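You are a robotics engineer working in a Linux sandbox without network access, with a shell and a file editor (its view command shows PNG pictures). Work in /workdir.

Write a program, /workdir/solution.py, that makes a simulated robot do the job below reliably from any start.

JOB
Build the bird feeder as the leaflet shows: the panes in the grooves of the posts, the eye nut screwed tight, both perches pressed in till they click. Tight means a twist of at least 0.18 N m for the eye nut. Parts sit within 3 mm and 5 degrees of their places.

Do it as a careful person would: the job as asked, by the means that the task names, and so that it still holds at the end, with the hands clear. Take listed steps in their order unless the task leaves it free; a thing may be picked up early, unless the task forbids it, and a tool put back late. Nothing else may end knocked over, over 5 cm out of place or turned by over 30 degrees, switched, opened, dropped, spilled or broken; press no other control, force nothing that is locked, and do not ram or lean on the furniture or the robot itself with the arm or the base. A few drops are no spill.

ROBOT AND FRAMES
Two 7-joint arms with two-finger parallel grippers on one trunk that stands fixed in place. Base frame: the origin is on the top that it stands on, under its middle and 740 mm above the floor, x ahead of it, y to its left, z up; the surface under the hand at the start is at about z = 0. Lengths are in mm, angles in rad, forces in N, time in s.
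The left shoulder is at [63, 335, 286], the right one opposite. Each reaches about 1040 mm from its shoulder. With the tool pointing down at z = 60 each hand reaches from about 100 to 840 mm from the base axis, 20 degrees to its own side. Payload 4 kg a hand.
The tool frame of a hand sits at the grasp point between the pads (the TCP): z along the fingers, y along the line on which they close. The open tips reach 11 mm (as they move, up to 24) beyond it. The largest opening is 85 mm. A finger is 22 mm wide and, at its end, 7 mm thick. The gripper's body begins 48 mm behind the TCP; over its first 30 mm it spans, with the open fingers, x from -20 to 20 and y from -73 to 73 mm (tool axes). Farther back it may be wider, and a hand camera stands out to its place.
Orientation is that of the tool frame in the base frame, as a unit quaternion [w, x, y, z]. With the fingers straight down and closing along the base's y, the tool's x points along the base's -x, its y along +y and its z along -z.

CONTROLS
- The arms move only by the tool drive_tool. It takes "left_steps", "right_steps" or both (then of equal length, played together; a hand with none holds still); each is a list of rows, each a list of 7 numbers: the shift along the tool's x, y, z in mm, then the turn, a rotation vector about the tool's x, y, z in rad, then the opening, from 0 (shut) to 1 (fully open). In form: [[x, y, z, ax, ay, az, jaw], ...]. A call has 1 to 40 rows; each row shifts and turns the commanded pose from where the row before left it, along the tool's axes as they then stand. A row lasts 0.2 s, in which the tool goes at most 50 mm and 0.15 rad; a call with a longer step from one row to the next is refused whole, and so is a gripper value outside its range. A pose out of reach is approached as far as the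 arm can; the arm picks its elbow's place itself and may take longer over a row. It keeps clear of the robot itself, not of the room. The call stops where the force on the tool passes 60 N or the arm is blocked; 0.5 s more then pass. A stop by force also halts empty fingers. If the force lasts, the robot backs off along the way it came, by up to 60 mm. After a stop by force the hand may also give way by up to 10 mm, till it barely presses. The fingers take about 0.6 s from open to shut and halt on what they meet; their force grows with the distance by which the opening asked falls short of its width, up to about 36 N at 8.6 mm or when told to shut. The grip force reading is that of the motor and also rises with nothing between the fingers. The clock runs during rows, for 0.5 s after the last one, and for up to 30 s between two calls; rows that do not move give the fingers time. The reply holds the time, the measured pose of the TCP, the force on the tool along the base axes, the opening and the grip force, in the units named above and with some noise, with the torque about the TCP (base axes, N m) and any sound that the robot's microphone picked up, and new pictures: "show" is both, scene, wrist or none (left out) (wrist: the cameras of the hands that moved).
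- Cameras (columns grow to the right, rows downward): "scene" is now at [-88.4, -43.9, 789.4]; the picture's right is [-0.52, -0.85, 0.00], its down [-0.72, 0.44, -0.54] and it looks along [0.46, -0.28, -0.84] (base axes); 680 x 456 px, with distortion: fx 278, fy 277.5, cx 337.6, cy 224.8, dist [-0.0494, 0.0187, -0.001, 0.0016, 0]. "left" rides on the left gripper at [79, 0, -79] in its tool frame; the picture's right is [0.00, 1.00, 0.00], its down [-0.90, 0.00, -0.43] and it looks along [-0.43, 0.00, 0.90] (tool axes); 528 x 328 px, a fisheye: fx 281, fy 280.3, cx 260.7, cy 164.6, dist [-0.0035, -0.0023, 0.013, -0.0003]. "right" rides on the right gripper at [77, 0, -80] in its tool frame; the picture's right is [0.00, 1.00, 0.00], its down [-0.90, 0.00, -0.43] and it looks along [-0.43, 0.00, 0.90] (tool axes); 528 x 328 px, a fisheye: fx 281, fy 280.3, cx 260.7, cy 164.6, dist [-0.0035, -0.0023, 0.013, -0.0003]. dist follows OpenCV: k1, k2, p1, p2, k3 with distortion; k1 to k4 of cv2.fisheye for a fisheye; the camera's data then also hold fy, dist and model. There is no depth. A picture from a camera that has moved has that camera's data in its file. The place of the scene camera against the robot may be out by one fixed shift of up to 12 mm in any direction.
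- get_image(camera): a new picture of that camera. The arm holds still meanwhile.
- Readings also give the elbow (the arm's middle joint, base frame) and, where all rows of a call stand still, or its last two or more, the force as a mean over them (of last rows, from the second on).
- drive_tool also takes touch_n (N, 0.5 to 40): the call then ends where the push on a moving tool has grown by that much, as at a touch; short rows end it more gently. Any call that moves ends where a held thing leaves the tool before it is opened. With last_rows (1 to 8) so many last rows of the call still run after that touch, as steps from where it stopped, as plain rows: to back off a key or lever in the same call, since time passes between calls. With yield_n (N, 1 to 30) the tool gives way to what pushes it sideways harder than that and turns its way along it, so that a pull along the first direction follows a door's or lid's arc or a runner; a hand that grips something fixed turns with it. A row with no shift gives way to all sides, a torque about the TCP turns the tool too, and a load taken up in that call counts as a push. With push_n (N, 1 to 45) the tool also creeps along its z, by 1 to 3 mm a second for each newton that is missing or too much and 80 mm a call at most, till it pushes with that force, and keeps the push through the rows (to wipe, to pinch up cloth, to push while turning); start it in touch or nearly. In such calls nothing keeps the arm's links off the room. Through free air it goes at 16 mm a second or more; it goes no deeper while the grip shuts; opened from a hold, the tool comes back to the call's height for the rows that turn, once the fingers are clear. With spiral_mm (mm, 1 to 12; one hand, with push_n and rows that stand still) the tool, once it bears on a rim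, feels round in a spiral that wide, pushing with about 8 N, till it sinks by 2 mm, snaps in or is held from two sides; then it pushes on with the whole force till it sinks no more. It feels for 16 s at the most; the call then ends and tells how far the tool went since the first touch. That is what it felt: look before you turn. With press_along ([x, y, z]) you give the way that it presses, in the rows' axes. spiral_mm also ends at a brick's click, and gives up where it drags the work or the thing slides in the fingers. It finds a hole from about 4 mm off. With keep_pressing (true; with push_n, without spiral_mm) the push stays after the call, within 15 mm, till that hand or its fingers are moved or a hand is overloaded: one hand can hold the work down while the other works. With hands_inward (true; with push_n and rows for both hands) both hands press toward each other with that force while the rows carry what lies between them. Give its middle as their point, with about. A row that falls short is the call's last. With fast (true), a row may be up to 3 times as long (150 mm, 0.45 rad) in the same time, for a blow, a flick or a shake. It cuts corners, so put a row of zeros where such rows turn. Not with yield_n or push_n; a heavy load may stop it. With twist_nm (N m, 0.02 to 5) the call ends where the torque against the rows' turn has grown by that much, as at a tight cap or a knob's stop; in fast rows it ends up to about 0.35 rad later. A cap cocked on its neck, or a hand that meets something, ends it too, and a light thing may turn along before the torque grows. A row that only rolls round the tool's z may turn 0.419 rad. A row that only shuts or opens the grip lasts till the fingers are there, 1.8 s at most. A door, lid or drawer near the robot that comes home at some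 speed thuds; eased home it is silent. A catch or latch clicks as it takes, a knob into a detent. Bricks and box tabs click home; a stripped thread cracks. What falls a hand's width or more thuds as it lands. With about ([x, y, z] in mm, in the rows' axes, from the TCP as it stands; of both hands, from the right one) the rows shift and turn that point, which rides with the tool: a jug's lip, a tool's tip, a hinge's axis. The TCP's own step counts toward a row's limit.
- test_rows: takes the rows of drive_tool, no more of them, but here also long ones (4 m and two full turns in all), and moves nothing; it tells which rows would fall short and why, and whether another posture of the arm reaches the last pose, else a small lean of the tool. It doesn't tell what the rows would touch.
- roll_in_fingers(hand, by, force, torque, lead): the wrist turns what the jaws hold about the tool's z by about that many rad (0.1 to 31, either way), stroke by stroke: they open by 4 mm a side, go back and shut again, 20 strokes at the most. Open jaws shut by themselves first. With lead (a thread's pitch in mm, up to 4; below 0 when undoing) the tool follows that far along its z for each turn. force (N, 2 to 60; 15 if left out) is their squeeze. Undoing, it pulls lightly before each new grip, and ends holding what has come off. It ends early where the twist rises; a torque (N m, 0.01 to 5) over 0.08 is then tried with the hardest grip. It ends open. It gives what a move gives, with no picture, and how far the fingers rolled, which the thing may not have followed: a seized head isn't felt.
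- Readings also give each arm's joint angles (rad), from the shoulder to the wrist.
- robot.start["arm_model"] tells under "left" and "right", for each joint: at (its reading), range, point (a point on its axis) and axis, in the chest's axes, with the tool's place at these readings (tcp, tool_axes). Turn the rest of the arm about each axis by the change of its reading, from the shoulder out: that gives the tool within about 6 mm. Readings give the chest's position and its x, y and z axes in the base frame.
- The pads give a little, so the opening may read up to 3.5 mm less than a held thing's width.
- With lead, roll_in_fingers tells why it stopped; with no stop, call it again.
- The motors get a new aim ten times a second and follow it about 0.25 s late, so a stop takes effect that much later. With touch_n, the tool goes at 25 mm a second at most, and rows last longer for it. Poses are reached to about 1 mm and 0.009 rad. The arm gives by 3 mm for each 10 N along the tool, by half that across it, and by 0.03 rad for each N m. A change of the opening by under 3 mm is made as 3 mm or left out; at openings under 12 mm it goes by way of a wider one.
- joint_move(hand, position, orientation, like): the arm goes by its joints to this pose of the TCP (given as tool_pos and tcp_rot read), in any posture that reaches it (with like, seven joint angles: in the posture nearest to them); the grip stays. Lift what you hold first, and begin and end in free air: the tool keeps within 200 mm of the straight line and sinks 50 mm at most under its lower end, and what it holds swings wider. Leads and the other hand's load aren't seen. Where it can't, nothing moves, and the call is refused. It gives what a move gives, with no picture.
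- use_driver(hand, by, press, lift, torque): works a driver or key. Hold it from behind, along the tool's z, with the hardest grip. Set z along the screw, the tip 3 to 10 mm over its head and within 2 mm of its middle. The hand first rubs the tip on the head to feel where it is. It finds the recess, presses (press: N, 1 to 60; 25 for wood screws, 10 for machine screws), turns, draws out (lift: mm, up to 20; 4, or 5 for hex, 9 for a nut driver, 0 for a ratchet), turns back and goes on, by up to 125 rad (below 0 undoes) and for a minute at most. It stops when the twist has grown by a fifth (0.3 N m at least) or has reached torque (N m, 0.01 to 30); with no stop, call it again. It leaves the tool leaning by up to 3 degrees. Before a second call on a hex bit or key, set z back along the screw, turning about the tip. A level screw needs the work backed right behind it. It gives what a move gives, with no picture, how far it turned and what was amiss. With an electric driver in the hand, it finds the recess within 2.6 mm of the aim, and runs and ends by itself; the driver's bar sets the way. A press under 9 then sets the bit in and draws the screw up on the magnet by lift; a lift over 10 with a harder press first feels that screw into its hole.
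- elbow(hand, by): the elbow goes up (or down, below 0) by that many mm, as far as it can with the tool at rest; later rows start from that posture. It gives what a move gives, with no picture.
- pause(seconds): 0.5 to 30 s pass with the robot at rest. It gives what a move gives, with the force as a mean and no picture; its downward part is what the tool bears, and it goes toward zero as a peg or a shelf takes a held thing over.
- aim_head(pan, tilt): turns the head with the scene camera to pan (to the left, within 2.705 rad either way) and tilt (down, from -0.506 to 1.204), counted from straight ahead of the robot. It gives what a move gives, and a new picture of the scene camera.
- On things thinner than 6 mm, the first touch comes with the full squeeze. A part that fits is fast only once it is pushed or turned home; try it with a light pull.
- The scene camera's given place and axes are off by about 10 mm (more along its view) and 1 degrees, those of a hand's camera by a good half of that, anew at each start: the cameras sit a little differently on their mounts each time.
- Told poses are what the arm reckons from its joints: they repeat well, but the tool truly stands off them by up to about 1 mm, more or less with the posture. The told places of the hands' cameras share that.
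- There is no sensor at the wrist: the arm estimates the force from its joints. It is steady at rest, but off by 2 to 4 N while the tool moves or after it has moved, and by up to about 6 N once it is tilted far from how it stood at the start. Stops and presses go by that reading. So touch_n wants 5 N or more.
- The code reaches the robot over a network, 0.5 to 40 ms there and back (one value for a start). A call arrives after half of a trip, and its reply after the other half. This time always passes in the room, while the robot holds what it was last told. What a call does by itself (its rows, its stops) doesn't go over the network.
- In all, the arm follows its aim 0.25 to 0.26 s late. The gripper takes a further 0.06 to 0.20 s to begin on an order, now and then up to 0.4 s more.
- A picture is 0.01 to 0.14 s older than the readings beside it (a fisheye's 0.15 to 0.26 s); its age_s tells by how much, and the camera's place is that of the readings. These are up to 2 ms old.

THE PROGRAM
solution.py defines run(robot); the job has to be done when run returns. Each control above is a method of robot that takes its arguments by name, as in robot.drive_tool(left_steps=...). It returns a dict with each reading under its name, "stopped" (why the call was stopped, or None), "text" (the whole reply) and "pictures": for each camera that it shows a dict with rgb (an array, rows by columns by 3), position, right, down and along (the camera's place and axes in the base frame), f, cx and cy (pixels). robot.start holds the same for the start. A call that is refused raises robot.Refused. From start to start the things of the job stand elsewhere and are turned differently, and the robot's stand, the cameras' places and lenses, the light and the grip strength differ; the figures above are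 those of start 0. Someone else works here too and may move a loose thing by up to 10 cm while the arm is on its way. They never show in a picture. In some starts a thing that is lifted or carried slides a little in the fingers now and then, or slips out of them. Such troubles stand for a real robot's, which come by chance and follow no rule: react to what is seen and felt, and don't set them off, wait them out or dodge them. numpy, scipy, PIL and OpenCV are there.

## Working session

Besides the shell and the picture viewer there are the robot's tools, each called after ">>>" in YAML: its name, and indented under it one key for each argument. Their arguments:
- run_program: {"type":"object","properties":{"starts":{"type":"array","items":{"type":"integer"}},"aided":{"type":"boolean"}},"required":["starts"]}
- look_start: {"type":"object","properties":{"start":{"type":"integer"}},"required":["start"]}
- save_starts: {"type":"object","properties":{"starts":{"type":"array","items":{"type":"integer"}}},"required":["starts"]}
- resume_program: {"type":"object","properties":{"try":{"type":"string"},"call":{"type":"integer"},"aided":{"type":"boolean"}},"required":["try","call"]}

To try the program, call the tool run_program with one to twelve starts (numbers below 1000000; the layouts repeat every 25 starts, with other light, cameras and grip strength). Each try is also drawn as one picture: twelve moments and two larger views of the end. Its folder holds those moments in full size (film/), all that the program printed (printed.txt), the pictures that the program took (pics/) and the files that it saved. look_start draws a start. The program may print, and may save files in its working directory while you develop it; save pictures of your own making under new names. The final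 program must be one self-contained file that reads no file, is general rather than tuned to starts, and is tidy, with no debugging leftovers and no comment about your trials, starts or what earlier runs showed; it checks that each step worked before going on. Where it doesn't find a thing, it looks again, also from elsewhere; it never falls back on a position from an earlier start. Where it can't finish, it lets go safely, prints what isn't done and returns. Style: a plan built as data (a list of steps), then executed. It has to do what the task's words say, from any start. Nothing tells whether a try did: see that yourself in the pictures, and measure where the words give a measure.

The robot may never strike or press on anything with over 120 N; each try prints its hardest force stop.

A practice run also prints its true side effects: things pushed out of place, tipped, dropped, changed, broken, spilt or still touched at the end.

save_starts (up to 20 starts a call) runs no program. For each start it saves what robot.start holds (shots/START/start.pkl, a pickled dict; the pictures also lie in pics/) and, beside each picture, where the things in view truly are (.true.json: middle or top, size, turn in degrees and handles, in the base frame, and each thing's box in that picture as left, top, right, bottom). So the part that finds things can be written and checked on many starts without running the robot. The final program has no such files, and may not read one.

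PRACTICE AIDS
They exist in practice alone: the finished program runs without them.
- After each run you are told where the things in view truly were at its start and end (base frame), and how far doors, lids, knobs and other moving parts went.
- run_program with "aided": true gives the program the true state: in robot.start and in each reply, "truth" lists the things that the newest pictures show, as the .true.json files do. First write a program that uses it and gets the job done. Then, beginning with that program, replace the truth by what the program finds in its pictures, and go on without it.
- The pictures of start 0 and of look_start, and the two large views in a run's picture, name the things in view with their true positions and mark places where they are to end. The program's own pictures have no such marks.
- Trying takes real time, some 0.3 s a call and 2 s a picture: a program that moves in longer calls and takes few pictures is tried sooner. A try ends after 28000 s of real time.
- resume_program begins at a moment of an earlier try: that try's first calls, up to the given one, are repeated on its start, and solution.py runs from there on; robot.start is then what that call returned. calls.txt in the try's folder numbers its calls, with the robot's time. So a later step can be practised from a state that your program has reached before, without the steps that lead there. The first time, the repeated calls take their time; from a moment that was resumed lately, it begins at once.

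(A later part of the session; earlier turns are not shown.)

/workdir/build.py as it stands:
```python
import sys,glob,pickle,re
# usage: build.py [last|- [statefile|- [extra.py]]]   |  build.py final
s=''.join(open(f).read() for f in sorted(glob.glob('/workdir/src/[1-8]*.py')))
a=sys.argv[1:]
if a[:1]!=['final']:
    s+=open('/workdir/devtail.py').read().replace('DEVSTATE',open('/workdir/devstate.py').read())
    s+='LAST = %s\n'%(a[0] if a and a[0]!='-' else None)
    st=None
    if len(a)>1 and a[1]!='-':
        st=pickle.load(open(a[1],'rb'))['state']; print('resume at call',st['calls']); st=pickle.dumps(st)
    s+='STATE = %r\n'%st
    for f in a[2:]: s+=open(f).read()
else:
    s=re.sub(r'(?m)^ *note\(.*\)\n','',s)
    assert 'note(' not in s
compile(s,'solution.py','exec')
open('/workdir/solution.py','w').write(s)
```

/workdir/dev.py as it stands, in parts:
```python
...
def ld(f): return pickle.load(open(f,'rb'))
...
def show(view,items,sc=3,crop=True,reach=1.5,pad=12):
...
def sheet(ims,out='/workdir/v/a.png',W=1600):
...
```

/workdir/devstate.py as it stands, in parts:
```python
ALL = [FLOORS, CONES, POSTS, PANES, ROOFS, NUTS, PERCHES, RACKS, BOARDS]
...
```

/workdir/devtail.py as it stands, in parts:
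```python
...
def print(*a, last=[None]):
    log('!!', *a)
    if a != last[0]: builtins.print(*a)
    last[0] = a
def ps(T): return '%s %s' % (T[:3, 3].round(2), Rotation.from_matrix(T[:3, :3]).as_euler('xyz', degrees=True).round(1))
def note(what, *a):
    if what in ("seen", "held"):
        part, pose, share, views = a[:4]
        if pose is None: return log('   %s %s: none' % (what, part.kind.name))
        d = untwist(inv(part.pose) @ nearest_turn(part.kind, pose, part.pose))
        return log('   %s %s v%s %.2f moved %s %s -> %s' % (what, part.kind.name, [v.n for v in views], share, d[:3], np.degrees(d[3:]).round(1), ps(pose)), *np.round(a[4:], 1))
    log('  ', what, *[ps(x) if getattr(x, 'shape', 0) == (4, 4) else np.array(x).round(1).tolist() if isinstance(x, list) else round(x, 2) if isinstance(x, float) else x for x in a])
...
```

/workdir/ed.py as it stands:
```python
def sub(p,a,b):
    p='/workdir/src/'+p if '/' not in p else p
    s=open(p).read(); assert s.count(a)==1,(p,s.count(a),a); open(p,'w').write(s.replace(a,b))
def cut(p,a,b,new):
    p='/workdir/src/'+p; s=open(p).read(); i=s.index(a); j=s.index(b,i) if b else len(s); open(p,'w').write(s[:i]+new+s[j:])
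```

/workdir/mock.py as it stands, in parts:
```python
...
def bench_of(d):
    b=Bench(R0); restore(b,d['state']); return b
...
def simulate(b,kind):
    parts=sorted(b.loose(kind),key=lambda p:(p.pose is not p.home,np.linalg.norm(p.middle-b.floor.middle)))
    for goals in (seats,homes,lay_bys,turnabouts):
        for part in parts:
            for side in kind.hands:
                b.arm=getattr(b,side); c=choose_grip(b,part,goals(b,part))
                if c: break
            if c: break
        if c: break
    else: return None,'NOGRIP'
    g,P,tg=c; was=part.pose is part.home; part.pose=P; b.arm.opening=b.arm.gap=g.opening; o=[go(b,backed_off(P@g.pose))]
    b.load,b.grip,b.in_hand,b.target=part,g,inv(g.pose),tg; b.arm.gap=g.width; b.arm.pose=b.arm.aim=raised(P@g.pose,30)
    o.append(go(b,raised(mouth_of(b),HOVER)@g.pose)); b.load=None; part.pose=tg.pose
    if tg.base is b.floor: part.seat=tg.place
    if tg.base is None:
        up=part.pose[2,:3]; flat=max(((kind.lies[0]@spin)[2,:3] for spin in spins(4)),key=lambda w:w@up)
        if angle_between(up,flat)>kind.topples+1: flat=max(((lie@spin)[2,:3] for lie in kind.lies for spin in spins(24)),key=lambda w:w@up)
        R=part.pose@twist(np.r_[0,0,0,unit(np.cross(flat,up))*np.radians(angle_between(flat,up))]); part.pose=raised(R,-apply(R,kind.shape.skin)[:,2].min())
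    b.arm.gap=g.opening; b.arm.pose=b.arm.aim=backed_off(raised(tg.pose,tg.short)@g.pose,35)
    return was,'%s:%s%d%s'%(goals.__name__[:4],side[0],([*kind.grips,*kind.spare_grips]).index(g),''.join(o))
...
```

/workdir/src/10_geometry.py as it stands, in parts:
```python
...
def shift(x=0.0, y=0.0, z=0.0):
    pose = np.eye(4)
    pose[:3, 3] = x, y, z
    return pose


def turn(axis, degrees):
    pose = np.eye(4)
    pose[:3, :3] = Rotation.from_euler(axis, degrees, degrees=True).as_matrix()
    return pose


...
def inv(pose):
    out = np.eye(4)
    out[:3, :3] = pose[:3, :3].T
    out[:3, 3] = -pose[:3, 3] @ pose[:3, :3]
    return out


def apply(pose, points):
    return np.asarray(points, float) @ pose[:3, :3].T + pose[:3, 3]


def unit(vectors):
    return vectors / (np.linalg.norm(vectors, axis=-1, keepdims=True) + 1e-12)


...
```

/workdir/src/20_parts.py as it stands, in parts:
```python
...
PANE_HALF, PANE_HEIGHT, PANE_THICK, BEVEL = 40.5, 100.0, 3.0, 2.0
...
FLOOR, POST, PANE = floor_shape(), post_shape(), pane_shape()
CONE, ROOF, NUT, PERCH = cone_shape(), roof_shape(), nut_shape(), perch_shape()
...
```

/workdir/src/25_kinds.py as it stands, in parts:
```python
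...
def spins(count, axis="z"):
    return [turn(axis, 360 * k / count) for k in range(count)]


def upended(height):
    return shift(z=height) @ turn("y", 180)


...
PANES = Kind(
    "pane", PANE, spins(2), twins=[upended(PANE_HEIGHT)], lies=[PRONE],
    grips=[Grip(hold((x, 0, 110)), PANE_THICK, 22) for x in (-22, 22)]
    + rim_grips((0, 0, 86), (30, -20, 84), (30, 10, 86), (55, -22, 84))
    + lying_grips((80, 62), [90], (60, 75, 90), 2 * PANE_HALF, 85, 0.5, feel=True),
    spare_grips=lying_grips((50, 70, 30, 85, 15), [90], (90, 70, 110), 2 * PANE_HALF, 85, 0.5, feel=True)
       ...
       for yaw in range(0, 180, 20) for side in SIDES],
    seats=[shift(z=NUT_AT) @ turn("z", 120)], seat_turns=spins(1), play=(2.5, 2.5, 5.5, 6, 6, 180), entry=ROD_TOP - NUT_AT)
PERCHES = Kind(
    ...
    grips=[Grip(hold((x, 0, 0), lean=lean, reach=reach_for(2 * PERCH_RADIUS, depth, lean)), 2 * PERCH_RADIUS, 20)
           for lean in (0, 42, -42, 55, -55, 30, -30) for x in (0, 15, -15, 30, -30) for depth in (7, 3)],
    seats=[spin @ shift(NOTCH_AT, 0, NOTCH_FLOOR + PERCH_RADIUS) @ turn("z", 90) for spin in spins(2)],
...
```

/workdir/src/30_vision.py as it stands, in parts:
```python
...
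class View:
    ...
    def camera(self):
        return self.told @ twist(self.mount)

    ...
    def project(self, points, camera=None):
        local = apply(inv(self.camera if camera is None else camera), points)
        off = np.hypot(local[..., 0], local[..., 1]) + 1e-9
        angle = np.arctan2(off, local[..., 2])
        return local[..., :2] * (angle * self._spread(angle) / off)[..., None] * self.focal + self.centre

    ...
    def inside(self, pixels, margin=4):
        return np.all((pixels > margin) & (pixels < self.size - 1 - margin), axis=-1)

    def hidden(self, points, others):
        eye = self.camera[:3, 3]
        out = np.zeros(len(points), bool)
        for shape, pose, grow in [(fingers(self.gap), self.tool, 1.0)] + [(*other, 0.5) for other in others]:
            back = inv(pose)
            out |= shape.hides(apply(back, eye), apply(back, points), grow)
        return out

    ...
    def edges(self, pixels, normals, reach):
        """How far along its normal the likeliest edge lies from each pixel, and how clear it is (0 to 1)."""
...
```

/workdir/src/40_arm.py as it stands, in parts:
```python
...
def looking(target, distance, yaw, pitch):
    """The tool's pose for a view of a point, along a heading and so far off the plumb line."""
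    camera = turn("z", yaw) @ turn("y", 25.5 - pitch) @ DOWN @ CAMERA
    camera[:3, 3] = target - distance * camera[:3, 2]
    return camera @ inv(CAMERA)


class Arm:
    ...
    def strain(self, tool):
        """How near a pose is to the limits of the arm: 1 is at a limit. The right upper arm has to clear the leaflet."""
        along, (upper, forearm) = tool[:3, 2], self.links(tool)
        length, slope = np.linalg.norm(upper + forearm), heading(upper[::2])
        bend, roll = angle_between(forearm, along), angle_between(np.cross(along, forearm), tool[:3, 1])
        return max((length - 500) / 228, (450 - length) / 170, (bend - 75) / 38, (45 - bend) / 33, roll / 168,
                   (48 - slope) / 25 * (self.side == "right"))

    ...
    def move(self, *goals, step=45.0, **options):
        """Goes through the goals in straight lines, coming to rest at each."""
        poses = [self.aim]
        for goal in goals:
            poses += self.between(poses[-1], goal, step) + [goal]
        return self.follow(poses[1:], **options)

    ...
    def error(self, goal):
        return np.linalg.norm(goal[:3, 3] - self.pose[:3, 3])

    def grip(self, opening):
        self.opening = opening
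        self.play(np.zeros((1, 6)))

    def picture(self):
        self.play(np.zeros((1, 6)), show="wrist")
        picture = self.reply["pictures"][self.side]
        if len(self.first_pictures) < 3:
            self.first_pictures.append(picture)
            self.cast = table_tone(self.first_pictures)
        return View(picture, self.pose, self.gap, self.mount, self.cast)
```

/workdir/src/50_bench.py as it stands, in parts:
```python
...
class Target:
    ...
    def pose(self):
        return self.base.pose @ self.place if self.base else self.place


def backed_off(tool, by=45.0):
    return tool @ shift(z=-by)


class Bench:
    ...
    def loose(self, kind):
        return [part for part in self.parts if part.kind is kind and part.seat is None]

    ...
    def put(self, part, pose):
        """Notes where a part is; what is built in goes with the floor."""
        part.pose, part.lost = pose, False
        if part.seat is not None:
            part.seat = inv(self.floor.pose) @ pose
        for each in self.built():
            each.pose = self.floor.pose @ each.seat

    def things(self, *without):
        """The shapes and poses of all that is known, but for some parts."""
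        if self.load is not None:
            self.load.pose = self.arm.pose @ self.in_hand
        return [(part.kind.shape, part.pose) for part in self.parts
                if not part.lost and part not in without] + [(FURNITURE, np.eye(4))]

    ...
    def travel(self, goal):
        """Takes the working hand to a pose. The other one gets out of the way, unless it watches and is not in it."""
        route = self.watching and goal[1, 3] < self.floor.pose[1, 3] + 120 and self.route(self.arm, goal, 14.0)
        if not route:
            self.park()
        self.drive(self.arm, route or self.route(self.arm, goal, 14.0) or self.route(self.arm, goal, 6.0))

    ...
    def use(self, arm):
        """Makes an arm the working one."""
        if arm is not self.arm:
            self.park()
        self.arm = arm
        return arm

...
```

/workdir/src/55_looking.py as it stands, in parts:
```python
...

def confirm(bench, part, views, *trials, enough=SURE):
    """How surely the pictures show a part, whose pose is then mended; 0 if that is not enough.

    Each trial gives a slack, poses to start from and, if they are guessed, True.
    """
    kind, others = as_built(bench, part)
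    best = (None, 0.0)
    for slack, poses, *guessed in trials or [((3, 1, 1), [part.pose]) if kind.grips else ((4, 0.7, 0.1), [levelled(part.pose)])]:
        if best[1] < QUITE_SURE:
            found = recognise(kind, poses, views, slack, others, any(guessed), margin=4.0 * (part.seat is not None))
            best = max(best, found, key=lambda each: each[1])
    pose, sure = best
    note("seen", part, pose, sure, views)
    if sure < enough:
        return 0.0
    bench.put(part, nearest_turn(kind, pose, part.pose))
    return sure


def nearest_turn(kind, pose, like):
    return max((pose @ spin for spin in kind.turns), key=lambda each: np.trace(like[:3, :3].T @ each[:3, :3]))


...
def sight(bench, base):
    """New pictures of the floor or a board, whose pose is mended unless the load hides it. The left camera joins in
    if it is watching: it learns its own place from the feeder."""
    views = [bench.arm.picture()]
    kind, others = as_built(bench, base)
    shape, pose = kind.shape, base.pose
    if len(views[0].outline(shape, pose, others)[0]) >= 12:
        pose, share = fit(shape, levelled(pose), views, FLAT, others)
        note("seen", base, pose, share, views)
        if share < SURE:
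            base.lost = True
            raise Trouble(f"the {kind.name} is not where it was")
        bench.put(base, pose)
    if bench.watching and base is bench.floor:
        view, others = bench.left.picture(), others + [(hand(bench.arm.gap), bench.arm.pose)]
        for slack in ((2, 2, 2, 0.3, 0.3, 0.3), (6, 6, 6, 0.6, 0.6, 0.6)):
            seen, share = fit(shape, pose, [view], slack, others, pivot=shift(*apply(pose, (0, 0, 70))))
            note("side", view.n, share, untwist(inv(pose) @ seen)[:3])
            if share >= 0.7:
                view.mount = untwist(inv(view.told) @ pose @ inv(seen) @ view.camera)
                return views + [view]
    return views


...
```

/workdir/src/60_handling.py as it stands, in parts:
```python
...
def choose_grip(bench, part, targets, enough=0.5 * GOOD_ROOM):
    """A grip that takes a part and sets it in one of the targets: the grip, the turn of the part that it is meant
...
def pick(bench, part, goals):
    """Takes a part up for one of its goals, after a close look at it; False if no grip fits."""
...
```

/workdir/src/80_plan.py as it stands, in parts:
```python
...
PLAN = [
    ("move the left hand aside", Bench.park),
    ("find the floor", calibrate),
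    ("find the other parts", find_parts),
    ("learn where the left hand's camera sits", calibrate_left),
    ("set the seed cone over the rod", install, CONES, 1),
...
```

```bash
cd /workdir && rm -rf old/src_ctx7a; cp -r src old/src_ctx7a; grep -h "mount" runs/023_*/log.txt; sed -n '/^STEP 14/,/^STEP 15/p' runs/023_start7/log.txt | cut -c1-170;  sed -n '/^STEP 16/,$p' runs/023_start7/log.txt | cut -c1-170; cat /tmp/m4pane.txt
```

```text
   mount [-4.58 -7.89  3.59] [-0.49  0.21 -0.1 ] 0.98
   mount 3 [-4.47 -2.03 -3.07] [-0.14  0.19 -0.21] 0.88
      [238 t482] stopped in row 5 (right hand): the torque grew by the amount asked; the commanded pose is now the measured one
      [268 t556] stopped in row 6 (right hand): the torque grew by the amount asked; the commanded pose is now the measured one
      [308 t678] stopped in row 17 (right hand): the torque grew by the amount asked; the commanded pose is now the measured one
      [323 t702] stopped in row 5 (right hand): the torque grew by the amount asked; the commanded pose is now the measured one
   mount [5.55 0.36 7.36] [ 0.67 -0.24 -0.26] 0.95
   mount 3 [-1.9   4.92  0.17] [0.18 0.15 0.2 ] 0.78
      [308 t698] stopped in row 19 (right hand): the torque grew by the amount asked; the commanded pose is now the measured one
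STEP 14 start the eye nut on the rod after call 232 t 472.9 cpu 47
   grip 3.0 right 6.0 0 [500.22  -6.64  48.87] [179.8  -0.1  87. ] [ 550.08 -227.94  237.38] [179.9  -0.  -54.6] 0.0
   seen eye nut v[69] 0.87 moved [-0.81  0.36  0.05] [-0.3 -0.1  2.2] -> [500.74  -5.82   8.92] [ -0.1  -0.1 -90.9]
   gripped 5.6 [ 0.47  0.19 -0.28]
   seen floor v[70] 0.77 moved [-0.28  0.14 -0.21] [ 0.1 -0.   0.1] -> [ 549.61 -228.21    0.18] [0.  0.  5.5]
   held eye nut v[70] 0.79 moved [-0.53 -0.04 -0.4 ] [ 0.  -0.1 -0. ] -> [ 550.05 -228.43  215.32] [ -0.2   0.1 125.5] 2.0 1.0 0.0
   entered True 3.74 [ 1.  -0.3  0.8]
   seen floor v[71] 0.70 moved [ 0.73 -0.09 -0.09] [ 0.  -0.1 -0.2] -> [ 550.35 -228.23    0.09] [ 0.  -0.1  5.3]
   seen eye nut v[71] 0.65 moved [-0.43  0.7   2.  ] [ 0.1 -0.1  0.8] -> [ 549.64 -229.79  202.72] [-0.1 -0.2 91. ]
   inspected 0.65 [ -0.86   1.15   5.64  -0.12  -0.16 -34.14]
!! start the eye nut on the rod: the eye nut does not seem to sit as it should
   seen floor v[72, 73, 74] 0.75 moved [-1.15 -0.46 -0.05] [-0.1  0.3  0.2] -> [ 549.25 -228.8     0.03] [-0.1  0.2  5.6]
   seen eye nut v[72, 73, 74] 0.81 moved [ 0.94  0.19 -1.92] [ 0.2 -0.1  0.3] -> [ 549.44 -228.84  200.81] [ 0.  -0.3 91.3]
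STEP 15 screw the eye nut tight after call 253 t 511.5 cpu 48
STEP 16 lay perch 1 in its notches after call 333 t 731.5 cpu 49
   grip 3.0 left 4.92 0 [607.78 134.28  40.28] [180.   -0.6 -92.4] [ 433.59 -240.05   42.23] [-150.    -0.1  -84.7] 0.0
   seen perch v[76] 0.88 moved [ 0.28 -0.55 -0.16] [-0.  1.  0.] -> [608.33 134.34  22.32] [ 0.   1.6 87.6]
   gripped 9.6 [-0.55  0.28  0.29]
   seen floor v[77] 0.81 moved [-1.09 -0.44  0.14] [-0.   0.  -0.1] -> [ 548.96 -229.82   -0.01] [-0.1  0.   5.2]
   held perch v[77] 0.93 moved [-0.49  0.17  0.32] [ 0.  -0.1  0.2] -> [ 442.36 -239.39   53.57] [-30.2   0.2  95.5] 8.0 7.1 0.0
   entered False 4.01 [ 0.2  0.  -0.2]
   lowered 1.11 [ 1.2  0.5 -0.1]
   seen floor v[78] 0.87 moved [0.22 0.58 0.02] [0.  0.2 0.1] -> [ 549.12 -229.21    0.01] [-0.   0.2  5.3]
   seen perch v[78] 0.93 moved [-0.76  0.78 -0.02] [-0.  -0.   0.1] -> [ 441.11 -240.03   27.07] [-29.8   0.1  95.4]
   inspected 0.93 [-0.76  0.78 -0.02 -0.   -0.03  0.12]
STEP 17 press perch 1 in after call 354 t 770.0 cpu 51
   press left 4.9 [ 437.36 -191.37   55.55] [-179.6   55.    95.7]
   touch [ 1.24  0.07 -0.85] [-0.2 -0.4  2. ]
   pressed 15 [ 1.84  0.07 -1.65] [-2.3  5.4 14.7]
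      [361 t786] heard: snap
   pressed 25 [ 1.84  0.17 -1.95] [-5.4 10.4 25.8]
   seen floor v[79] 0.88 moved [ 0.29  0.08 -0.02] [ 0.1 -0.1 -0.2] -> [ 549.4  -229.11   -0.01] [0.  0.1 5.2]
   seen perch v[79] 0.91 moved [ 0.71 -0.27  0.44] [-0.   0.  -0.1] -> [ 441.26 -238.95   27.35] [-29.9  -0.   95.2]
   inspected 0.91 [-0.05  0.51  0.42 -0.   -0.02  0.06]
STEP 18 lay perch 2 in its notches after call 366 t 797.7 cpu 52
   grip 3.0 left 4.22 35 [659.53 177.26  42.33] [-180.    55.3   87.5] [ 653.12 -175.69   47.01] [-179.8   55.    95.4] 6.0
   seen perch v[80] 0.69 moved [-3.09  0.72  0.21] [ 0.  -0.3 -0. ] -> [658.5  136.35  22.53] [  0.   -0.6 -92.5]
   gripped 10.0 [-0.3  -0.4   0.21]
   seen floor v[81] 0.84 moved [-0.73 -2.41 -0.09] [-0.1 -0.1  0.3] -> [ 548.89 -231.57   -0.1 ] [-0.   0.   5.4]
   held perch v[81] 0.61 moved [ 2.43  0.13 -0.45] [ 0.   0.9 -0.1] -> [ 656.71 -222.26   51.49] [ -0.2   1.  -85.2] -0.1 0.7 1.0
   entered False 5.81 [2.1 2.3 0.3]
   lowered 5.81 [2.1 2.3 0.3]
   seen floor v[82] 0.82 moved [-0.06  1.69 -0.03] [ 0.1  0.2 -0. ] -> [ 548.67 -229.9    -0.13] [0.  0.2 5.4]
   seen perch v[82] 0.97 moved [ 3.77 -0.65  0.06] [ 0.  -0.1 -0. ] -> [ 656.   -223.51   26.5 ] [ -0.2  -0.1 -84.6]
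   inspected 0.97 [ 3.77 -0.65  0.06  0.   -0.1  -0.02]
!! lay perch 2 in its notches: the perch does not seem to sit as it should
   seen floor v[83, 84, 85] 0.78 moved [ 0.56  0.47 -0.21] [-0.1 -0.2 -0.1] -> [ 549.18 -229.38   -0.34] [-0.1  0.   5.3]
   seen perch v[83, 84, 85] 0.96 moved [-0.06 -0.36 -0.13] [-0.   0.  -0.2] -> [ 655.63 -223.48   26.38] [ -0.2  -0.  -84.8]
   grip 3.0 left 0.6 39 [ 655.56 -164.34   45.89] [-154.6   52.2  115.8] [ 651.3  -160.71   46.8 ] [-180.    55.1   95.3] 6.0
   seen perch v[86] 0.67 moved [3.01 0.09 0.71] [ 0.   0.5 -0.2] -> [ 656.17 -226.46   27.04] [-15.2   0.4 -85.1]
   gripped 10.0 [-0.21 -0.08  0.76]
   seen floor v[87] 0.82 moved [-1.19 -0.97  0.58] [0.1 0.1 0.2] -> [ 548.08 -230.46    0.25] [0.  0.1 5.5]
   held perch v[87] 0.90 moved [ 0.15 -0.17 -0.03] [-0.  -0.5  0. ] -> [ 656.5  -219.71   52.91] [ -0.   -0.6 -84.7] 3.2 2.1 0.0
   entered False 6.44 [ 0.   0.4 -0.2]
   lowered 6.44 [ 0.   0.4 -0.2]
   seen floor v[88] 0.83 moved [-0.13  0.87 -0.31] [-0.   0.2  0.1] -> [ 547.87 -229.61   -0.06] [-0.   0.2  5.6]
   seen perch v[88] 0.97 moved [-2.5  -0.37 -0.49] [ 0.   0.  -0.3] -> [ 654.85 -216.59   26.01] [ -0.2   0.  -84.7]
   inspected 0.97 [-2.5  -0.37 -0.49  0.    0.03 -0.26]
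!! lay perch 2 in its notches: the perch does not seem to sit as it should
   seen floor v[89, 90, 91] 0.79 moved [ 0.82 -0.25 -0.19] [-0.  -0.2 -0.1] -> [ 548.7  -229.77   -0.25] [-0.   0.   5.5]
   seen perch v[89, 90, 91] 0.93 moved [ 0.3  -0.22  0.35] [ 0.  -0.2 -0.2] -> [ 654.65 -216.92   26.35] [ -0.2  -0.2 -84.8]
   grip 3.0 left -0.67 35 [ 655.98 -172.65   45.72] [-154.5   52.4  115.8] [ 652.03 -175.74   46.93] [-180.    55.    95.5] 6.0
   seen perch v[92] 0.58 moved [ 3.36 -0.21  0.38] [ 0.   0.6 -0.6] -> [ 654.85 -220.27   26.79] [-15.2   0.2 -85.6]
   gripped 10.0 [ 0.27  0.36 -0.37]
   seen floor v[93] 0.80 moved [-1.21 -2.5  -0.01] [0.  0.  0.3] -> [ 547.73 -232.38   -0.26] [-0.   0.   5.7]
   held perch v[93] 0.79 moved [ 0.07 -0.56  0.97] [-0.1  0.   0.1] -> [ 655.31 -218.62   53.02] [ -0.3  -0.1 -84.5] 1.3 -0.0 0.0
   seen floor v[94] 0.81 moved [0.15 0.63 0.21] [-0.   0.  -0.1] -> [ 547.82 -231.73   -0.05] [-0.1  0.1  5.6]
   held perch v[94] 0.85 moved [-0.32  0.14 -0.61] [ 0.  -0.3 -0. ] -> [ 655.02 -220.73   52.59] [  0.1  -0.6 -84.1] 2.0 0.4 0.0
   entered False 6.15 [-0.8  2.1  0.6]
   lowered 6.15 [-0.8  2.1  0.6]
   seen floor v[95] 0.81 moved [0.4  1.73 0.23] [ 0.1  0.1 -0.1] -> [ 548.05 -229.97    0.18] [0.  0.2 5.5]
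   seen perch v[95] 0.99 moved [-1.67 -0.63  0.1 ] [ 0.  0. -0.] -> [ 654.86 -217.95   26.88] [ -0.2   0.  -84.5]
   inspected 0.99 [-1.67 -0.63  0.1   0.    0.02 -0.04]
STEP 19 press perch 2 in after call 431 t 940.0 cpu 63
   press left 4.9 [ 651.11 -171.77   54.92] [-179.6   55.    95.8]
   touch [ 0.79 -0.63 -0.62] [-0.6  1.2  4.1]
   pressed 15 [ 1.19 -0.63 -1.02] [-4.6  4.8 13. ]
      [437 t955] heard: snap
   pressed 25 [ 0.99 -2.73 -1.32] [-6.3  5.1 22.5]
   seen floor v[96] 0.81 moved [1.06 0.33 0.06] [-0.  -0.1 -0. ] -> [ 549.07 -229.54    0.23] [0.  0.1 5.5]
   seen perch v[96] 0.93 moved [ 1.8  -0.04 -0.59] [ 0.  -0.1 -0. ] -> [ 655.98 -219.35   26.47] [ -0.1  -0.  -84.6]
   inspected 0.93 [ 0.13 -0.67 -0.48  0.   -0.03 -0.08]
!! END after call 442 cpu 65
pane 72 {'seatr': 39, 'lay_r seatr': 12, 'NOGRIP': 14, 'lay_r homer seatr': 1, 'turnrNOROUTE NOGRIP': 1, 'homer seatr': 5} tmax 39
   NOGRIP 54 m[377, -222, 33] tilt 100 hd -84 ny 11
   NOGRIP 58 m[530, -229, 63] tilt 26 hd 145 ny 116
   NOGRIP 93 m[555, -189, 55] tilt 88 hd -52 ny 122
   turn:r54NOROUTE NOGRIP 132 m[577, -213, 48] tilt 79 hd 4 ny 151
   NOGRIP 136 m[497, -353, 19] tilt 92 hd 3 ny 23
   NOGRIP 173 m[589, -219, 63] tilt 81 hd -44 ny 112
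   NOGRIP 210 m[484, -265, 63] tilt 27 hd 47 ny 63
   NOGRIP 212 m[527, -228, 64] tilt 101 hd -76 ny 114
   NOGRIP 249 m[527, -231, 64] tilt 23 hd 61 ny 67
   NOGRIP 290 m[508, -194, 59] tilt 99 hd -155 ny 125
   NOGRIP 296 m[612, -255, 34] tilt 100 hd -64 ny 22
   NOGRIP 329 m[523, -212, 66] tilt 17 hd -85 ny 107
   NOGRIP 333 m[399, -198, 36] tilt 133 hd -171 ny 137
   NOGRIP 368 m[376, -107, 28] tilt 90 hd -59 ny 139
```

```bash
cd /workdir && cat > /tmp/t.py <<'E'
import sys; sys.path.insert(0,'/workdir')
from mock import *
ims=[]
for n in (80,81,86,87):
    v=lv('023_start7',n); nx=lv('023_start7',n+1)
    P={80:shift(658.5,136.35,22.53)@turn('z',-92.5),81:shift(656.71,-222.26,51.49)@turn('z',-85.2)@turn('y',1),86:shift(656.17,-226.46,27.04)@turn('z',-85.1)@turn('y',.4),87:shift(656.5,-219.71,52.91)@turn('z',-84.7)@turn('y',-.6)}[n]
    im=show(v,[(PERCH,P)],3,crop=False); ims.append(im[:,600:1000])
sheet(ims)
E
python3 /tmp/t.py; sed -n '/^STEP 16/,$p' runs/023_start1/log.txt | grep -v "entered\|lowered\|press\|touch"| cut -c1-150
```

```text
STEP 16 lay perch 1 in its notches after call 333 t 712.8 cpu 43
   grip 3.0 left 4.12 0 [610.4   88.33  37.85] [-180.    -0.2  -92.9] [ 426.89 -241.15   42.39] [-150.     0.   -85.6] 0.0
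   seen perch v[68] 0.97 moved [-0.14  0.1   0.09] [ 0.  -0.2 -0.1] -> [610.3   88.14  20.14] [-0.  -0.1 86.9]
   gripped 9.6 [ 0.34  0.38 -0.66]
   seen floor v[69] 0.89 moved [-0.9   0.71  0.19] [ 0.1 -0.1  0.1] -> [ 542.52 -231.55    0.22] [ 0.1 -0.1  4.5]
   held perch v[69] 0.93 moved [ 0.06 -0.07  0.34] [-0.   0.4  0.1] -> [ 435.9  -240.2    54.11] [-29.8   0.3  94.2] 10.0 10.0 0.0
   seen floor v[70] 0.76 moved [-0.08 -0.37 -0.42] [-0.2  0.2  0.3] -> [ 542.48 -231.92   -0.2 ] [-0.1  0.1  4.8]
   seen perch v[70] 1.00 moved [-0.2   0.96 -0.14] [ 0.   0.1 -0.2] -> [ 434.15 -241.14   26.38] [-29.9   0.1  94.6]
   inspected 1.0 [-0.2   0.96 -0.14  0.    0.11 -0.18]
      [356 t762] heard: snap
   seen floor v[71] 0.78 moved [ 0.52 -0.15  0.36] [ 0.1 -0.  -0.4] -> [ 543.01 -232.03    0.16] [-0.   0.1  4.4]
   seen perch v[71] 0.82 moved [0.08 0.23 0.1 ] [-0.  -0.1  0.2] -> [ 434.37 -240.56   26.7 ] [-29.9   0.   94.5]
   inspected 0.82 [-0.12  1.19 -0.04  0.   -0.03  0.07]
STEP 18 lay perch 2 in its notches after call 360 t 772.8 cpu 46
   grip 3.0 left 4.32 35 [662.74 129.36  40.07] [-180.    54.9   87.2] [ 647.37 -179.91   47.21] [-179.8   55.    94.6] 6.0
   seen perch v[72] 0.97 moved [ 0.87 -0.81  0.  ] [ 0.  -0.  -0.3] -> [659.74  84.73  19.71] [ -0.    0.1 -93.1]
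   gripped 10.0 [ 0.35 -0.71  0.45]
      [368 t791] stopped in row 5 (left hand): the held thing left the tool; the commanded pose is now the measured one
!! lay perch 2 in its notches: the part slipped out of the fingers
   seen plain board v[73, 74, 75] 1.00 moved [ 0.24  0.1  -0.43] [-0.1  0.  -0.1] -> [537.11  46.65   0.44] [-0.  0. -3.]
   seen perch v[73, 74, 75] 0.00 moved [308.29   6.79 -21.92] [-0.1 -0.3  3.6] -> [ 648.41 -223.15   26.62] [ 0.1  0.  90.3]
   seen perch v[73, 74, 75] 0.86 moved [ -0.73   0.16 -29.14] [-5.5 -0.8  0.5] -> [659.57  85.76  20.69] [  9.5  -0.5 -92.7]
   seen perch v[76, 77, 78] 0.90 moved [-1.14 -0.23  1.12] [-0.   0.1  0. ] -> [659.5   86.92  21.82] [ -5.5  -0.4 -92.7]
   grip 3.0 left 4.32 35 [658.28 131.07  41.46] [163.6  54.3  73.9] [ 647.37 -179.91   47.21] [-179.8   55.    94.6] 6.0
   seen perch v[79] 0.99 moved [ 1.31 -0.18 -0.28] [-0.   1.1 -0.2] -> [659.31  85.62  21.52] [  9.5   0.7 -92.7]
   gripped 10.0 [ 0.06 -0.46  0.03]
   seen floor v[80] 0.90 moved [-0.83 -1.22 -0.21] [ 0.  -0.1  0.4] -> [ 542.28 -233.31   -0.05] [-0.  -0.   4.8]
   held perch v[80] 1.00 moved [ 0.32 -0.17 -0.47] [-0.  -0.6  0.1] -> [ 650.03 -223.96   52.34] [ -0.3  -0.8 -85.5] 2.2 1.3 0.0
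   seen floor v[81] 0.92 moved [0.29 0.82 0.12] [ 0.1  0.2 -0.3] -> [ 542.49 -232.48    0.06] [0.1 0.1 4.5]
   seen perch v[81] 0.99 moved [ 0.13 -0.48 -0.42] [-0.  -0.   0.1] -> [ 649.76 -224.2    26.37] [ -0.1   0.1 -85.4]
   inspected 0.99 [ 0.13 -0.48 -0.42 -0.   -0.    0.08]
      [405 t882] heard: snap
   seen floor v[82] 0.92 moved [ 0.52  0.33 -0.05] [ 0.  -0.1  0. ] -> [ 542.98 -232.11    0.01] [0.1 0.1 4.5]
   seen perch v[82] 0.96 moved [-0.3   0.04 -0.21] [ 0.   0.  -0.1] -> [ 650.23 -223.49   26.24] [ -0.1   0.1 -85.5]
   inspected 0.96 [-0.17 -0.44 -0.63  0.    0.   -0.05]
!! END after call 411 cpu 58
```

View /workdir/v/a.png

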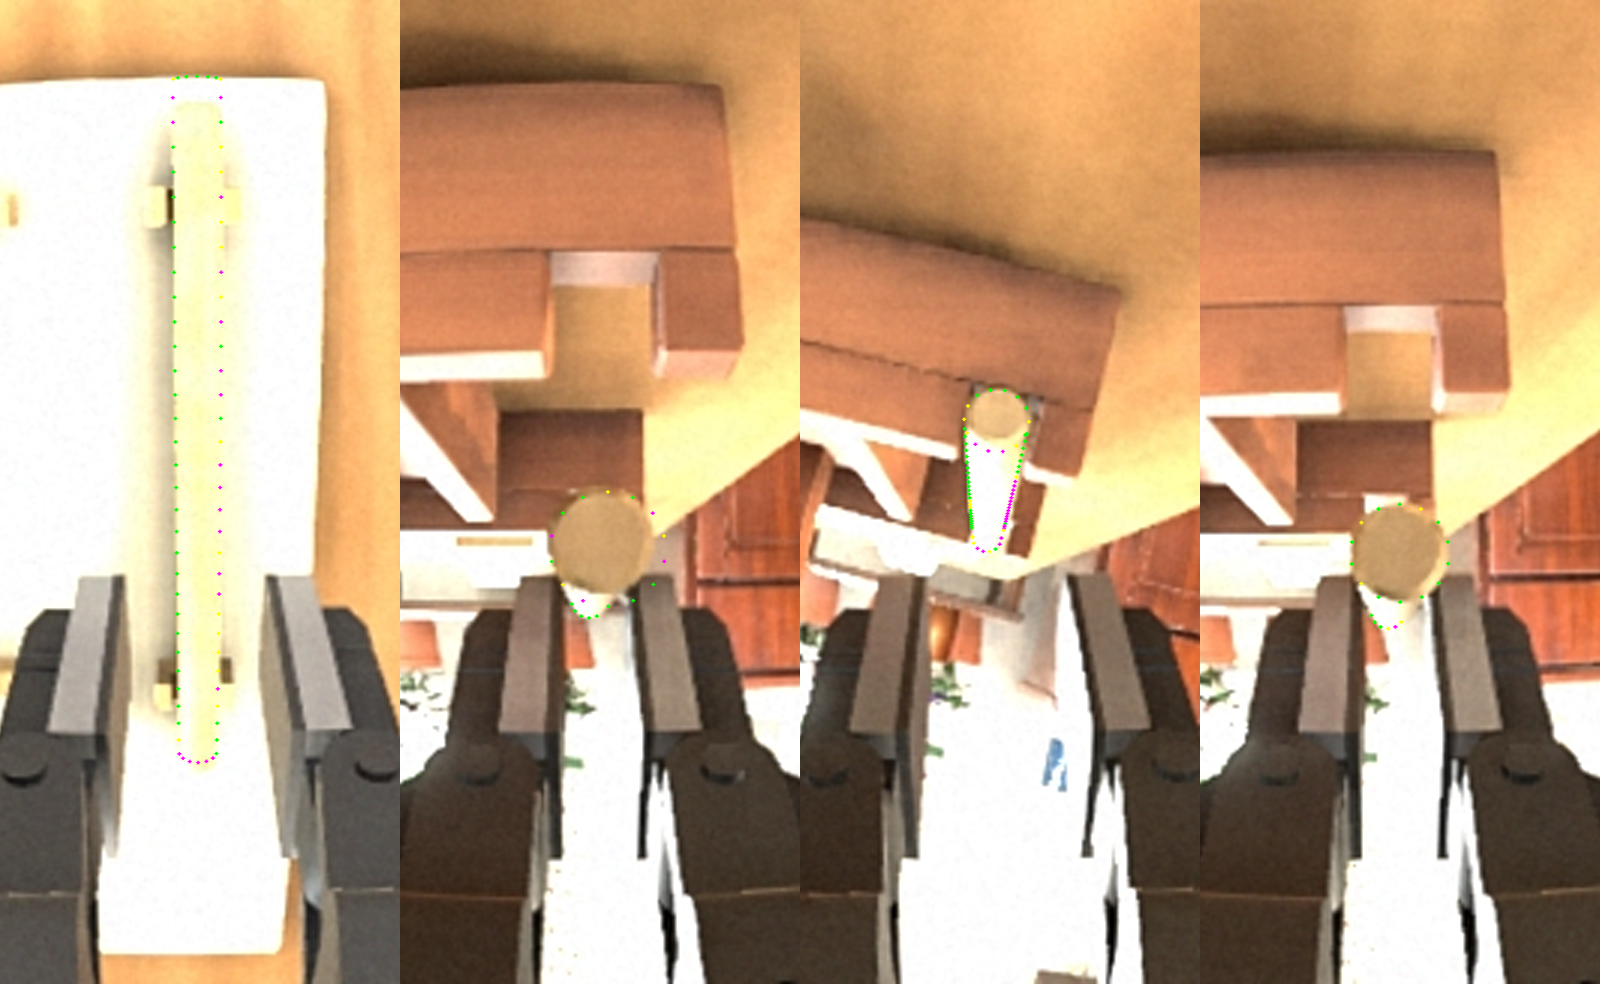

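```bash
cd /workdir && cat > /tmp/e.py <<'E'
import sys; sys.path.insert(0,'/workdir')
from ed import *
sub('55_looking.py','''def confirm(bench''','''def trusted(pose, before, views):
    """A fitted pose. One level view tells too little of how far off a thing is, so that stays as it was."""
    way = views[0].camera[:3, 2]
    return pose if len(views) > 1 or way[2] < -0.3 else shift(*way * (way @ (before - pose)[:3, 3])) @ pose


def confirm(bench''')
sub('55_looking.py','bench.put(part, nearest_turn(kind, pose, part.pose))','bench.put(part, trusted(nearest_turn(kind, pose, part.pose), part.pose, views))')
sub('55_looking.py','        bench.put(base, pose)\n','        pose = trusted(pose, base.pose, views)\n        bench.put(base, pose)\n')
sub('25_kinds.py','play=(2.5, 2.5, 5.5, 6, 6, 180)','play=(2.5, 2.5, 7, 6, 6, 180)')
sub('25_kinds.py','for lean in (0, 42, -42, 55, -55, 30, -30)','for lean in (0, -42, -55, 42, 55, -30, 30)')
sub('/workdir/mock.py','''    for goals in (seats,homes,lay_bys,turnabouts):
        for part in parts:
            for side in kind.hands:
                b.arm=getattr(b,side); c=choose_grip(b,part,goals(b,part))
                if c: break
            if c: break
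        if c: break
''','''    G=(seats,homes,lay_bys,turnabouts); L=list(itertools.product(G,parts,kind.hands))
    if os.environ.get('ORDER')=='B': L.sort(key=lambda x:x[1].pose is x[1].home)
    for goals,part,side in L:
        b.arm=getattr(b,side); c=choose_grip(b,part,goals(b,part))
        if c: break
''')
E
python3 /tmp/e.py; cp m4_pane.pkl m4_paneA.pkl; (ORDER=B OMP_NUM_THREADS=1 nohup nice python3 m4.py pane 2 > /tmp/m4paneB.txt 2>&1 &) ; sed -n 1,200p runs/020_start4/log.txt | grep -n "v\[5[5-9]" | cut -c1-170; cat > /tmp/t.py <<'E'
import sys; sys.path.insert(0,'/workdir')
from mock import *
ims=[]
b=bench_of(lv('020_start4',62).d); p=[p for p in b.loose(PANES) if p.pose[2,2]<.9][0]; print(ps(p.pose))
for n in (58,59,60):
    v=lv('020_start4',n)
    for c in [(-40.5,0,0),(40.5,0,0),(-40.5,0,100),(40.5,0,100)]:
        u=v.project(apply(p.pose,c)); ims.append(cv2.resize(cv2.getRectSubPix(v.rgb[:,:,::-1].astype(np.uint8),(32,32),tuple(map(float,u))),None,fx=8,fy=8,interpolation=cv2.INTER_CUBIC))
    ims.append(raw(v,0.78))
sheet(ims,W=1450)
E
python3 /tmp/t.py
```

```text
129:   seen floor v[55, 56, 57] 0.91 moved [ 0.03  0.13 -0.22] [ 0.   0.  -0.1] -> [ 511.41 -227.56   -0.31] [-0.1  0.  16. ]
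130:   seen pane v[55, 56, 57] 0.35 moved [ -76.27   57.06 -129.35] [-1.2 -0.6 -6.3] -> [ 424.55 -434.15    7.98] [-1.2 -0.2 89.1]
131:   seen pane v[55, 56, 57] 1.00 moved [   2.39    9.23 -129.21] [ 76.5 -21.4 -42.8] -> [ 464.84 -351.37    7.41] [76.6 10.  52. ]
132:   seen pane v[58, 59, 60] 1.00 moved [ -0.02   0.81 100.02] [179.2   1.2   0.1] -> [ 543.9  -407.92   31.  ] [ 104.2   -9.2 -127.9]
[ 543.9  -407.92   31.  ] rpy [-104.17    9.23   52.08]
```

View /workdir/v/a.png

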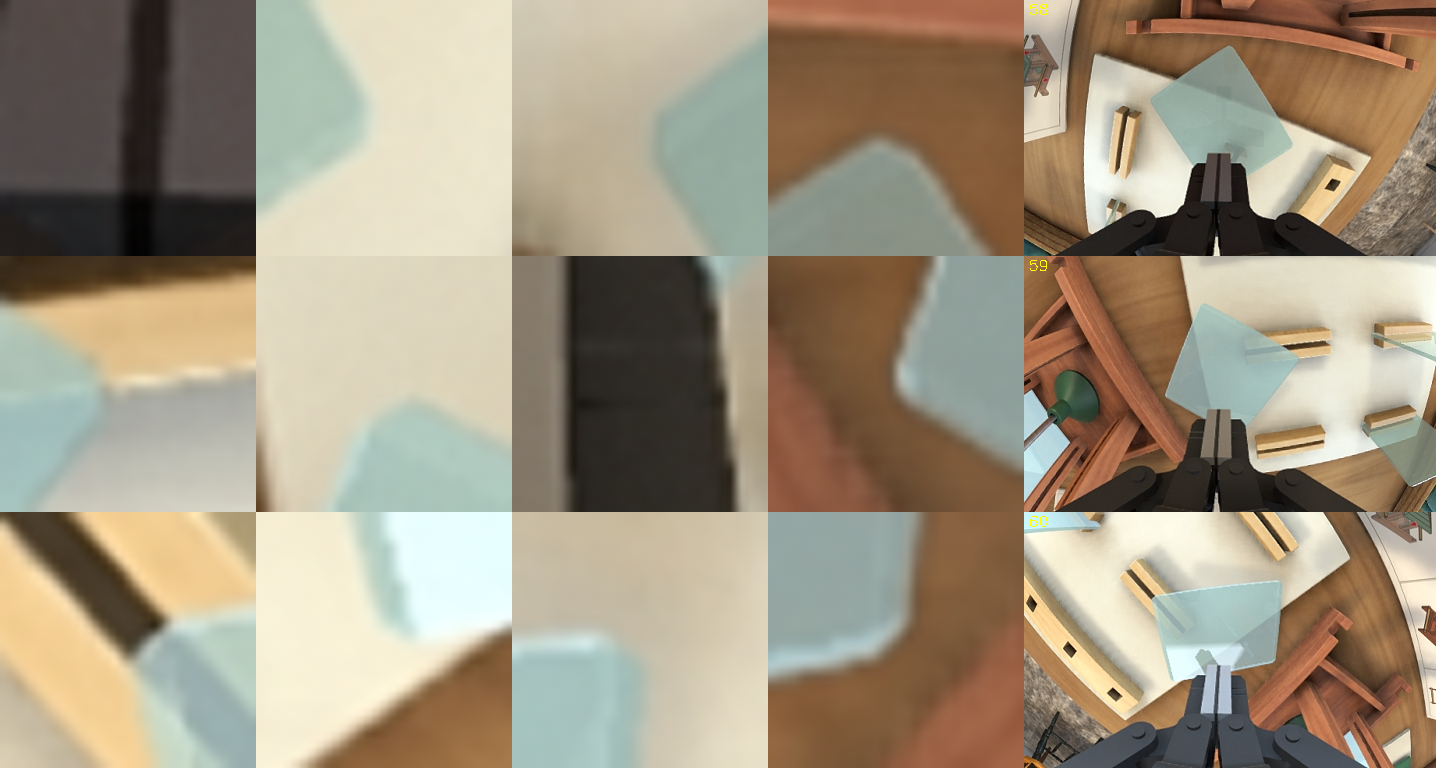

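```bash
cd /workdir && cat > /tmp/t.py <<'E'
import sys; sys.path.insert(0,'/workdir')
from mock import *
b=bench_of(lv('020_start4',62).d); p=[p for p in b.loose(PANES) if p.pose[2,2]<.9][0]
def bluntness(pose, views, others):
    cuts=[]
    for view, spin in itertools.product(views, spins(2)):
        corner = pose @ spin @ shift(PANE_HALF)
        points, outward = np.array([(-0.6, 0, 0.6), (0, 0, 5), (-5, 0, 0)]), np.array([(0.5, 0, -0.5), (1, 0, 0), (0, 0, -1)])
        pixels = view.project(apply(corner, points))
        ways = view.project(apply(corner, points + outward)) - pixels
        if view.inside(pixels).all() and not view.hidden(apply(corner, points), others).any():
            offsets, clear = view.edges(pixels, unit(ways), 3.0)
            cuts.append((round(1.2+offsets / np.linalg.norm(ways, axis=1) @ (-1, 1, 1),1), round(float(clear.min()),1)))
    return [tuple(map(float,c)) for c in cuts]
for N in ((55,56,57),(58,59,60)):
    V=[lv('020_start4',n) for n in N]
    for P in (p.pose,p.pose@upended(100)): print(P[:3,3].round(),bluntness(P,V,b.things(p)))
E
python3 /tmp/t.py
```

```text
[ 544. -408.   31.] [(7.6, 0.8), (0.6, 1.0), (2.7, 1.0), (1.3, 0.9), (2.6, 1.0)]
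[ 465. -351.    7.] [(2.5, 0.9), (2.9, 1.0), (2.7, 0.8), (2.0, 1.0), (2.3, 1.0)]
[ 544. -408.   31.] [(2.6, 1.0), (2.5, 1.0), (2.1, 0.5), (-0.5, 0.0), (1.1, 1.0)]
[ 465. -351.    7.] [(2.7, 1.0), (2.5, 1.0), (2.0, 1.0), (2.1, 0.8), (2.8, 1.0)]
```

```bash
cd /workdir && cat > /tmp/t.py <<'E'
import sys; sys.path.insert(0,'/workdir')
from mock import *
R={0:[],100:[]}
for f in glob.glob('runs/02[03]_*/v*.pkl'):
    d=ld(f); s=d['state']; eye=np.array(d['pic']['position'])
    for k,P,q in s['parts']:
        if ALL[k] is PANES and P[2,2]>.9:
            for x in(-40.5,40.5):
                for z in(0,100):
                    if z==0 and P[2,3]<100: continue
                    c=apply(P,(x,0,z)); r=c-eye; R[z].append((abs(unit(r)@P[:3,1])/np.linalg.norm(r),f,c))
ims=[]
for z in (100,0):
    n=0
    for m,f,c in sorted(R[z],key=lambda r:-r[0]):
        v=lv(f.split('/')[1],int(f[-7:-4])); u=v.project(c)
        if v.inside(u,16) and not v.hidden(c[None],[i for i in v.items if i[0] is not PANE]).any():
            ims.append(cv2.resize(cv2.getRectSubPix(v.rgb[:,:,::-1].astype(np.uint8),(32,32),tuple(map(float,u))),None,fx=6,fy=6,interpolation=cv2.INTER_CUBIC)); n+=1; print(round(m*281,2),end=' ')
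            if n==8: break
sheet(ims)
E
python3 /tmp/t.py
```

```text
1.12 1.05 1.05 1.04 1.03 1.03 1.03 1.0 0.95 0.95 0.9 0.89 0.88 0.88 0.8 0.8 
```

View /workdir/v/a.png

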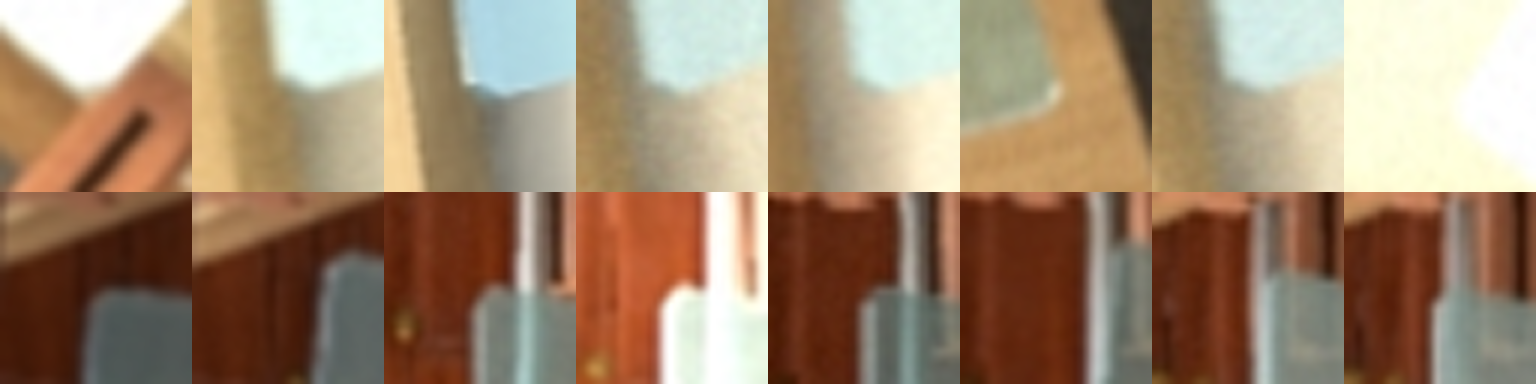

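```bash
cd /workdir && cat > /tmp/t.py <<'E'
import sys; sys.path.insert(0,'/workdir')
from mock import *
R=[]
for f in glob.glob('runs/02[03]_*/v*.pkl'):
    d=ld(f); s=d['state']; eye=np.array(d['pic']['position'])
    for k,P,q in s['parts']:
        if ALL[k] is PANES and P[2,2]>.9 and q is None:
            for x in(-40.5,40.5):
                c=apply(P,(x,0,100)); r=c-eye; R.append(((abs(unit(r)@P[:3,1])+.5)/np.linalg.norm(r),f,c))
ims=[]
for m,f,c in sorted(R,key=lambda r:-r[0])[::2]:
    v=lv(f.split('/')[1],int(f[-7:-4])); u=v.project(c)
    if v.inside(u,16) and not v.hidden(c[None],[i for i in v.items if i[0] is not PANE]).any():
        ims.append(cv2.resize(cv2.getRectSubPix(v.rgb[:,:,::-1].astype(np.uint8),(44,44),tuple(map(float,u))),None,fx=4.5,fy=4.5,interpolation=cv2.INTER_CUBIC))
        if len(ims)==16: break
sheet(ims)
E
python3 /tmp/t.py; cat /tmp/m4paneB.txt
```

```text
(no output)
```

View /workdir/v/a.png

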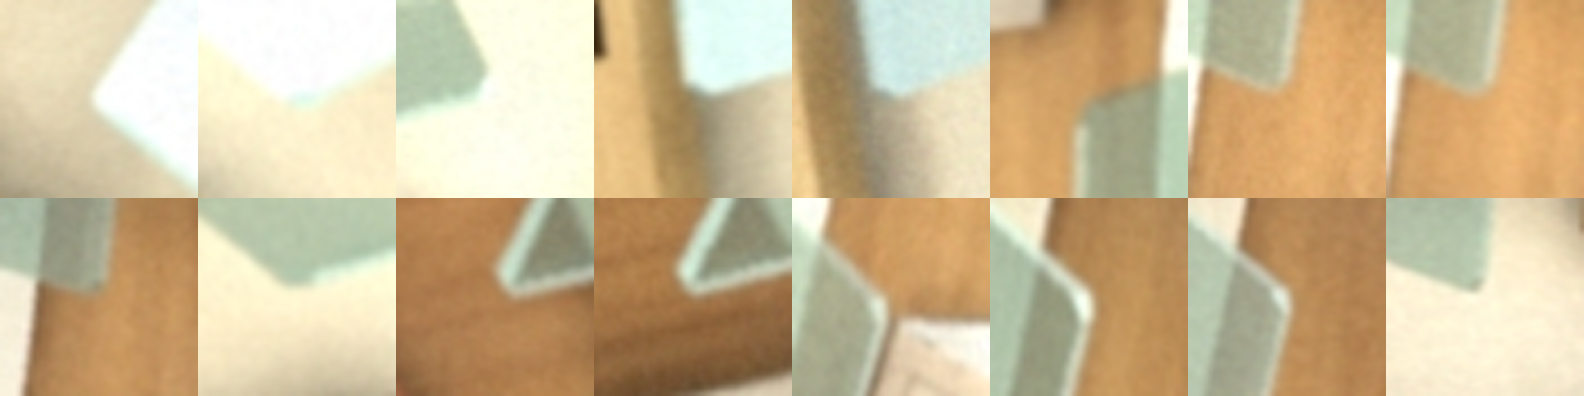

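```bash
cd /workdir && cat > x4.py <<'E'

def closeup(bench):
    arm = bench.use(bench.right)
    part = min(bench.loose(PANES), key=lambda p: np.linalg.norm(p.middle - bench.floor.middle))
    pick(bench, part, seats)
    P = shift(560, -120, 260) @ turn("z", 20)
    P = min((P @ s for s in spins(2)), key=lambda P: arm.strain(P @ inv(bench.in_hand)))
    bench.travel(P @ inv(bench.in_hand))
    x = -np.sign(bench.grip.pose[0, 3]) * 25
    bench.left.grip(85)
    for z in (5, 95):
        T = looking(apply(P, (x, 0, z)), 135, -70, 88)
        note('left', bench.left.move(backed_off(T, 60), T), bench.left.error(T))
        bench.left.picture()
PLAN[3:] = [("closeup", closeup)]
E
python3 build.py 4 - x4.py
```

```text
(no output)
```

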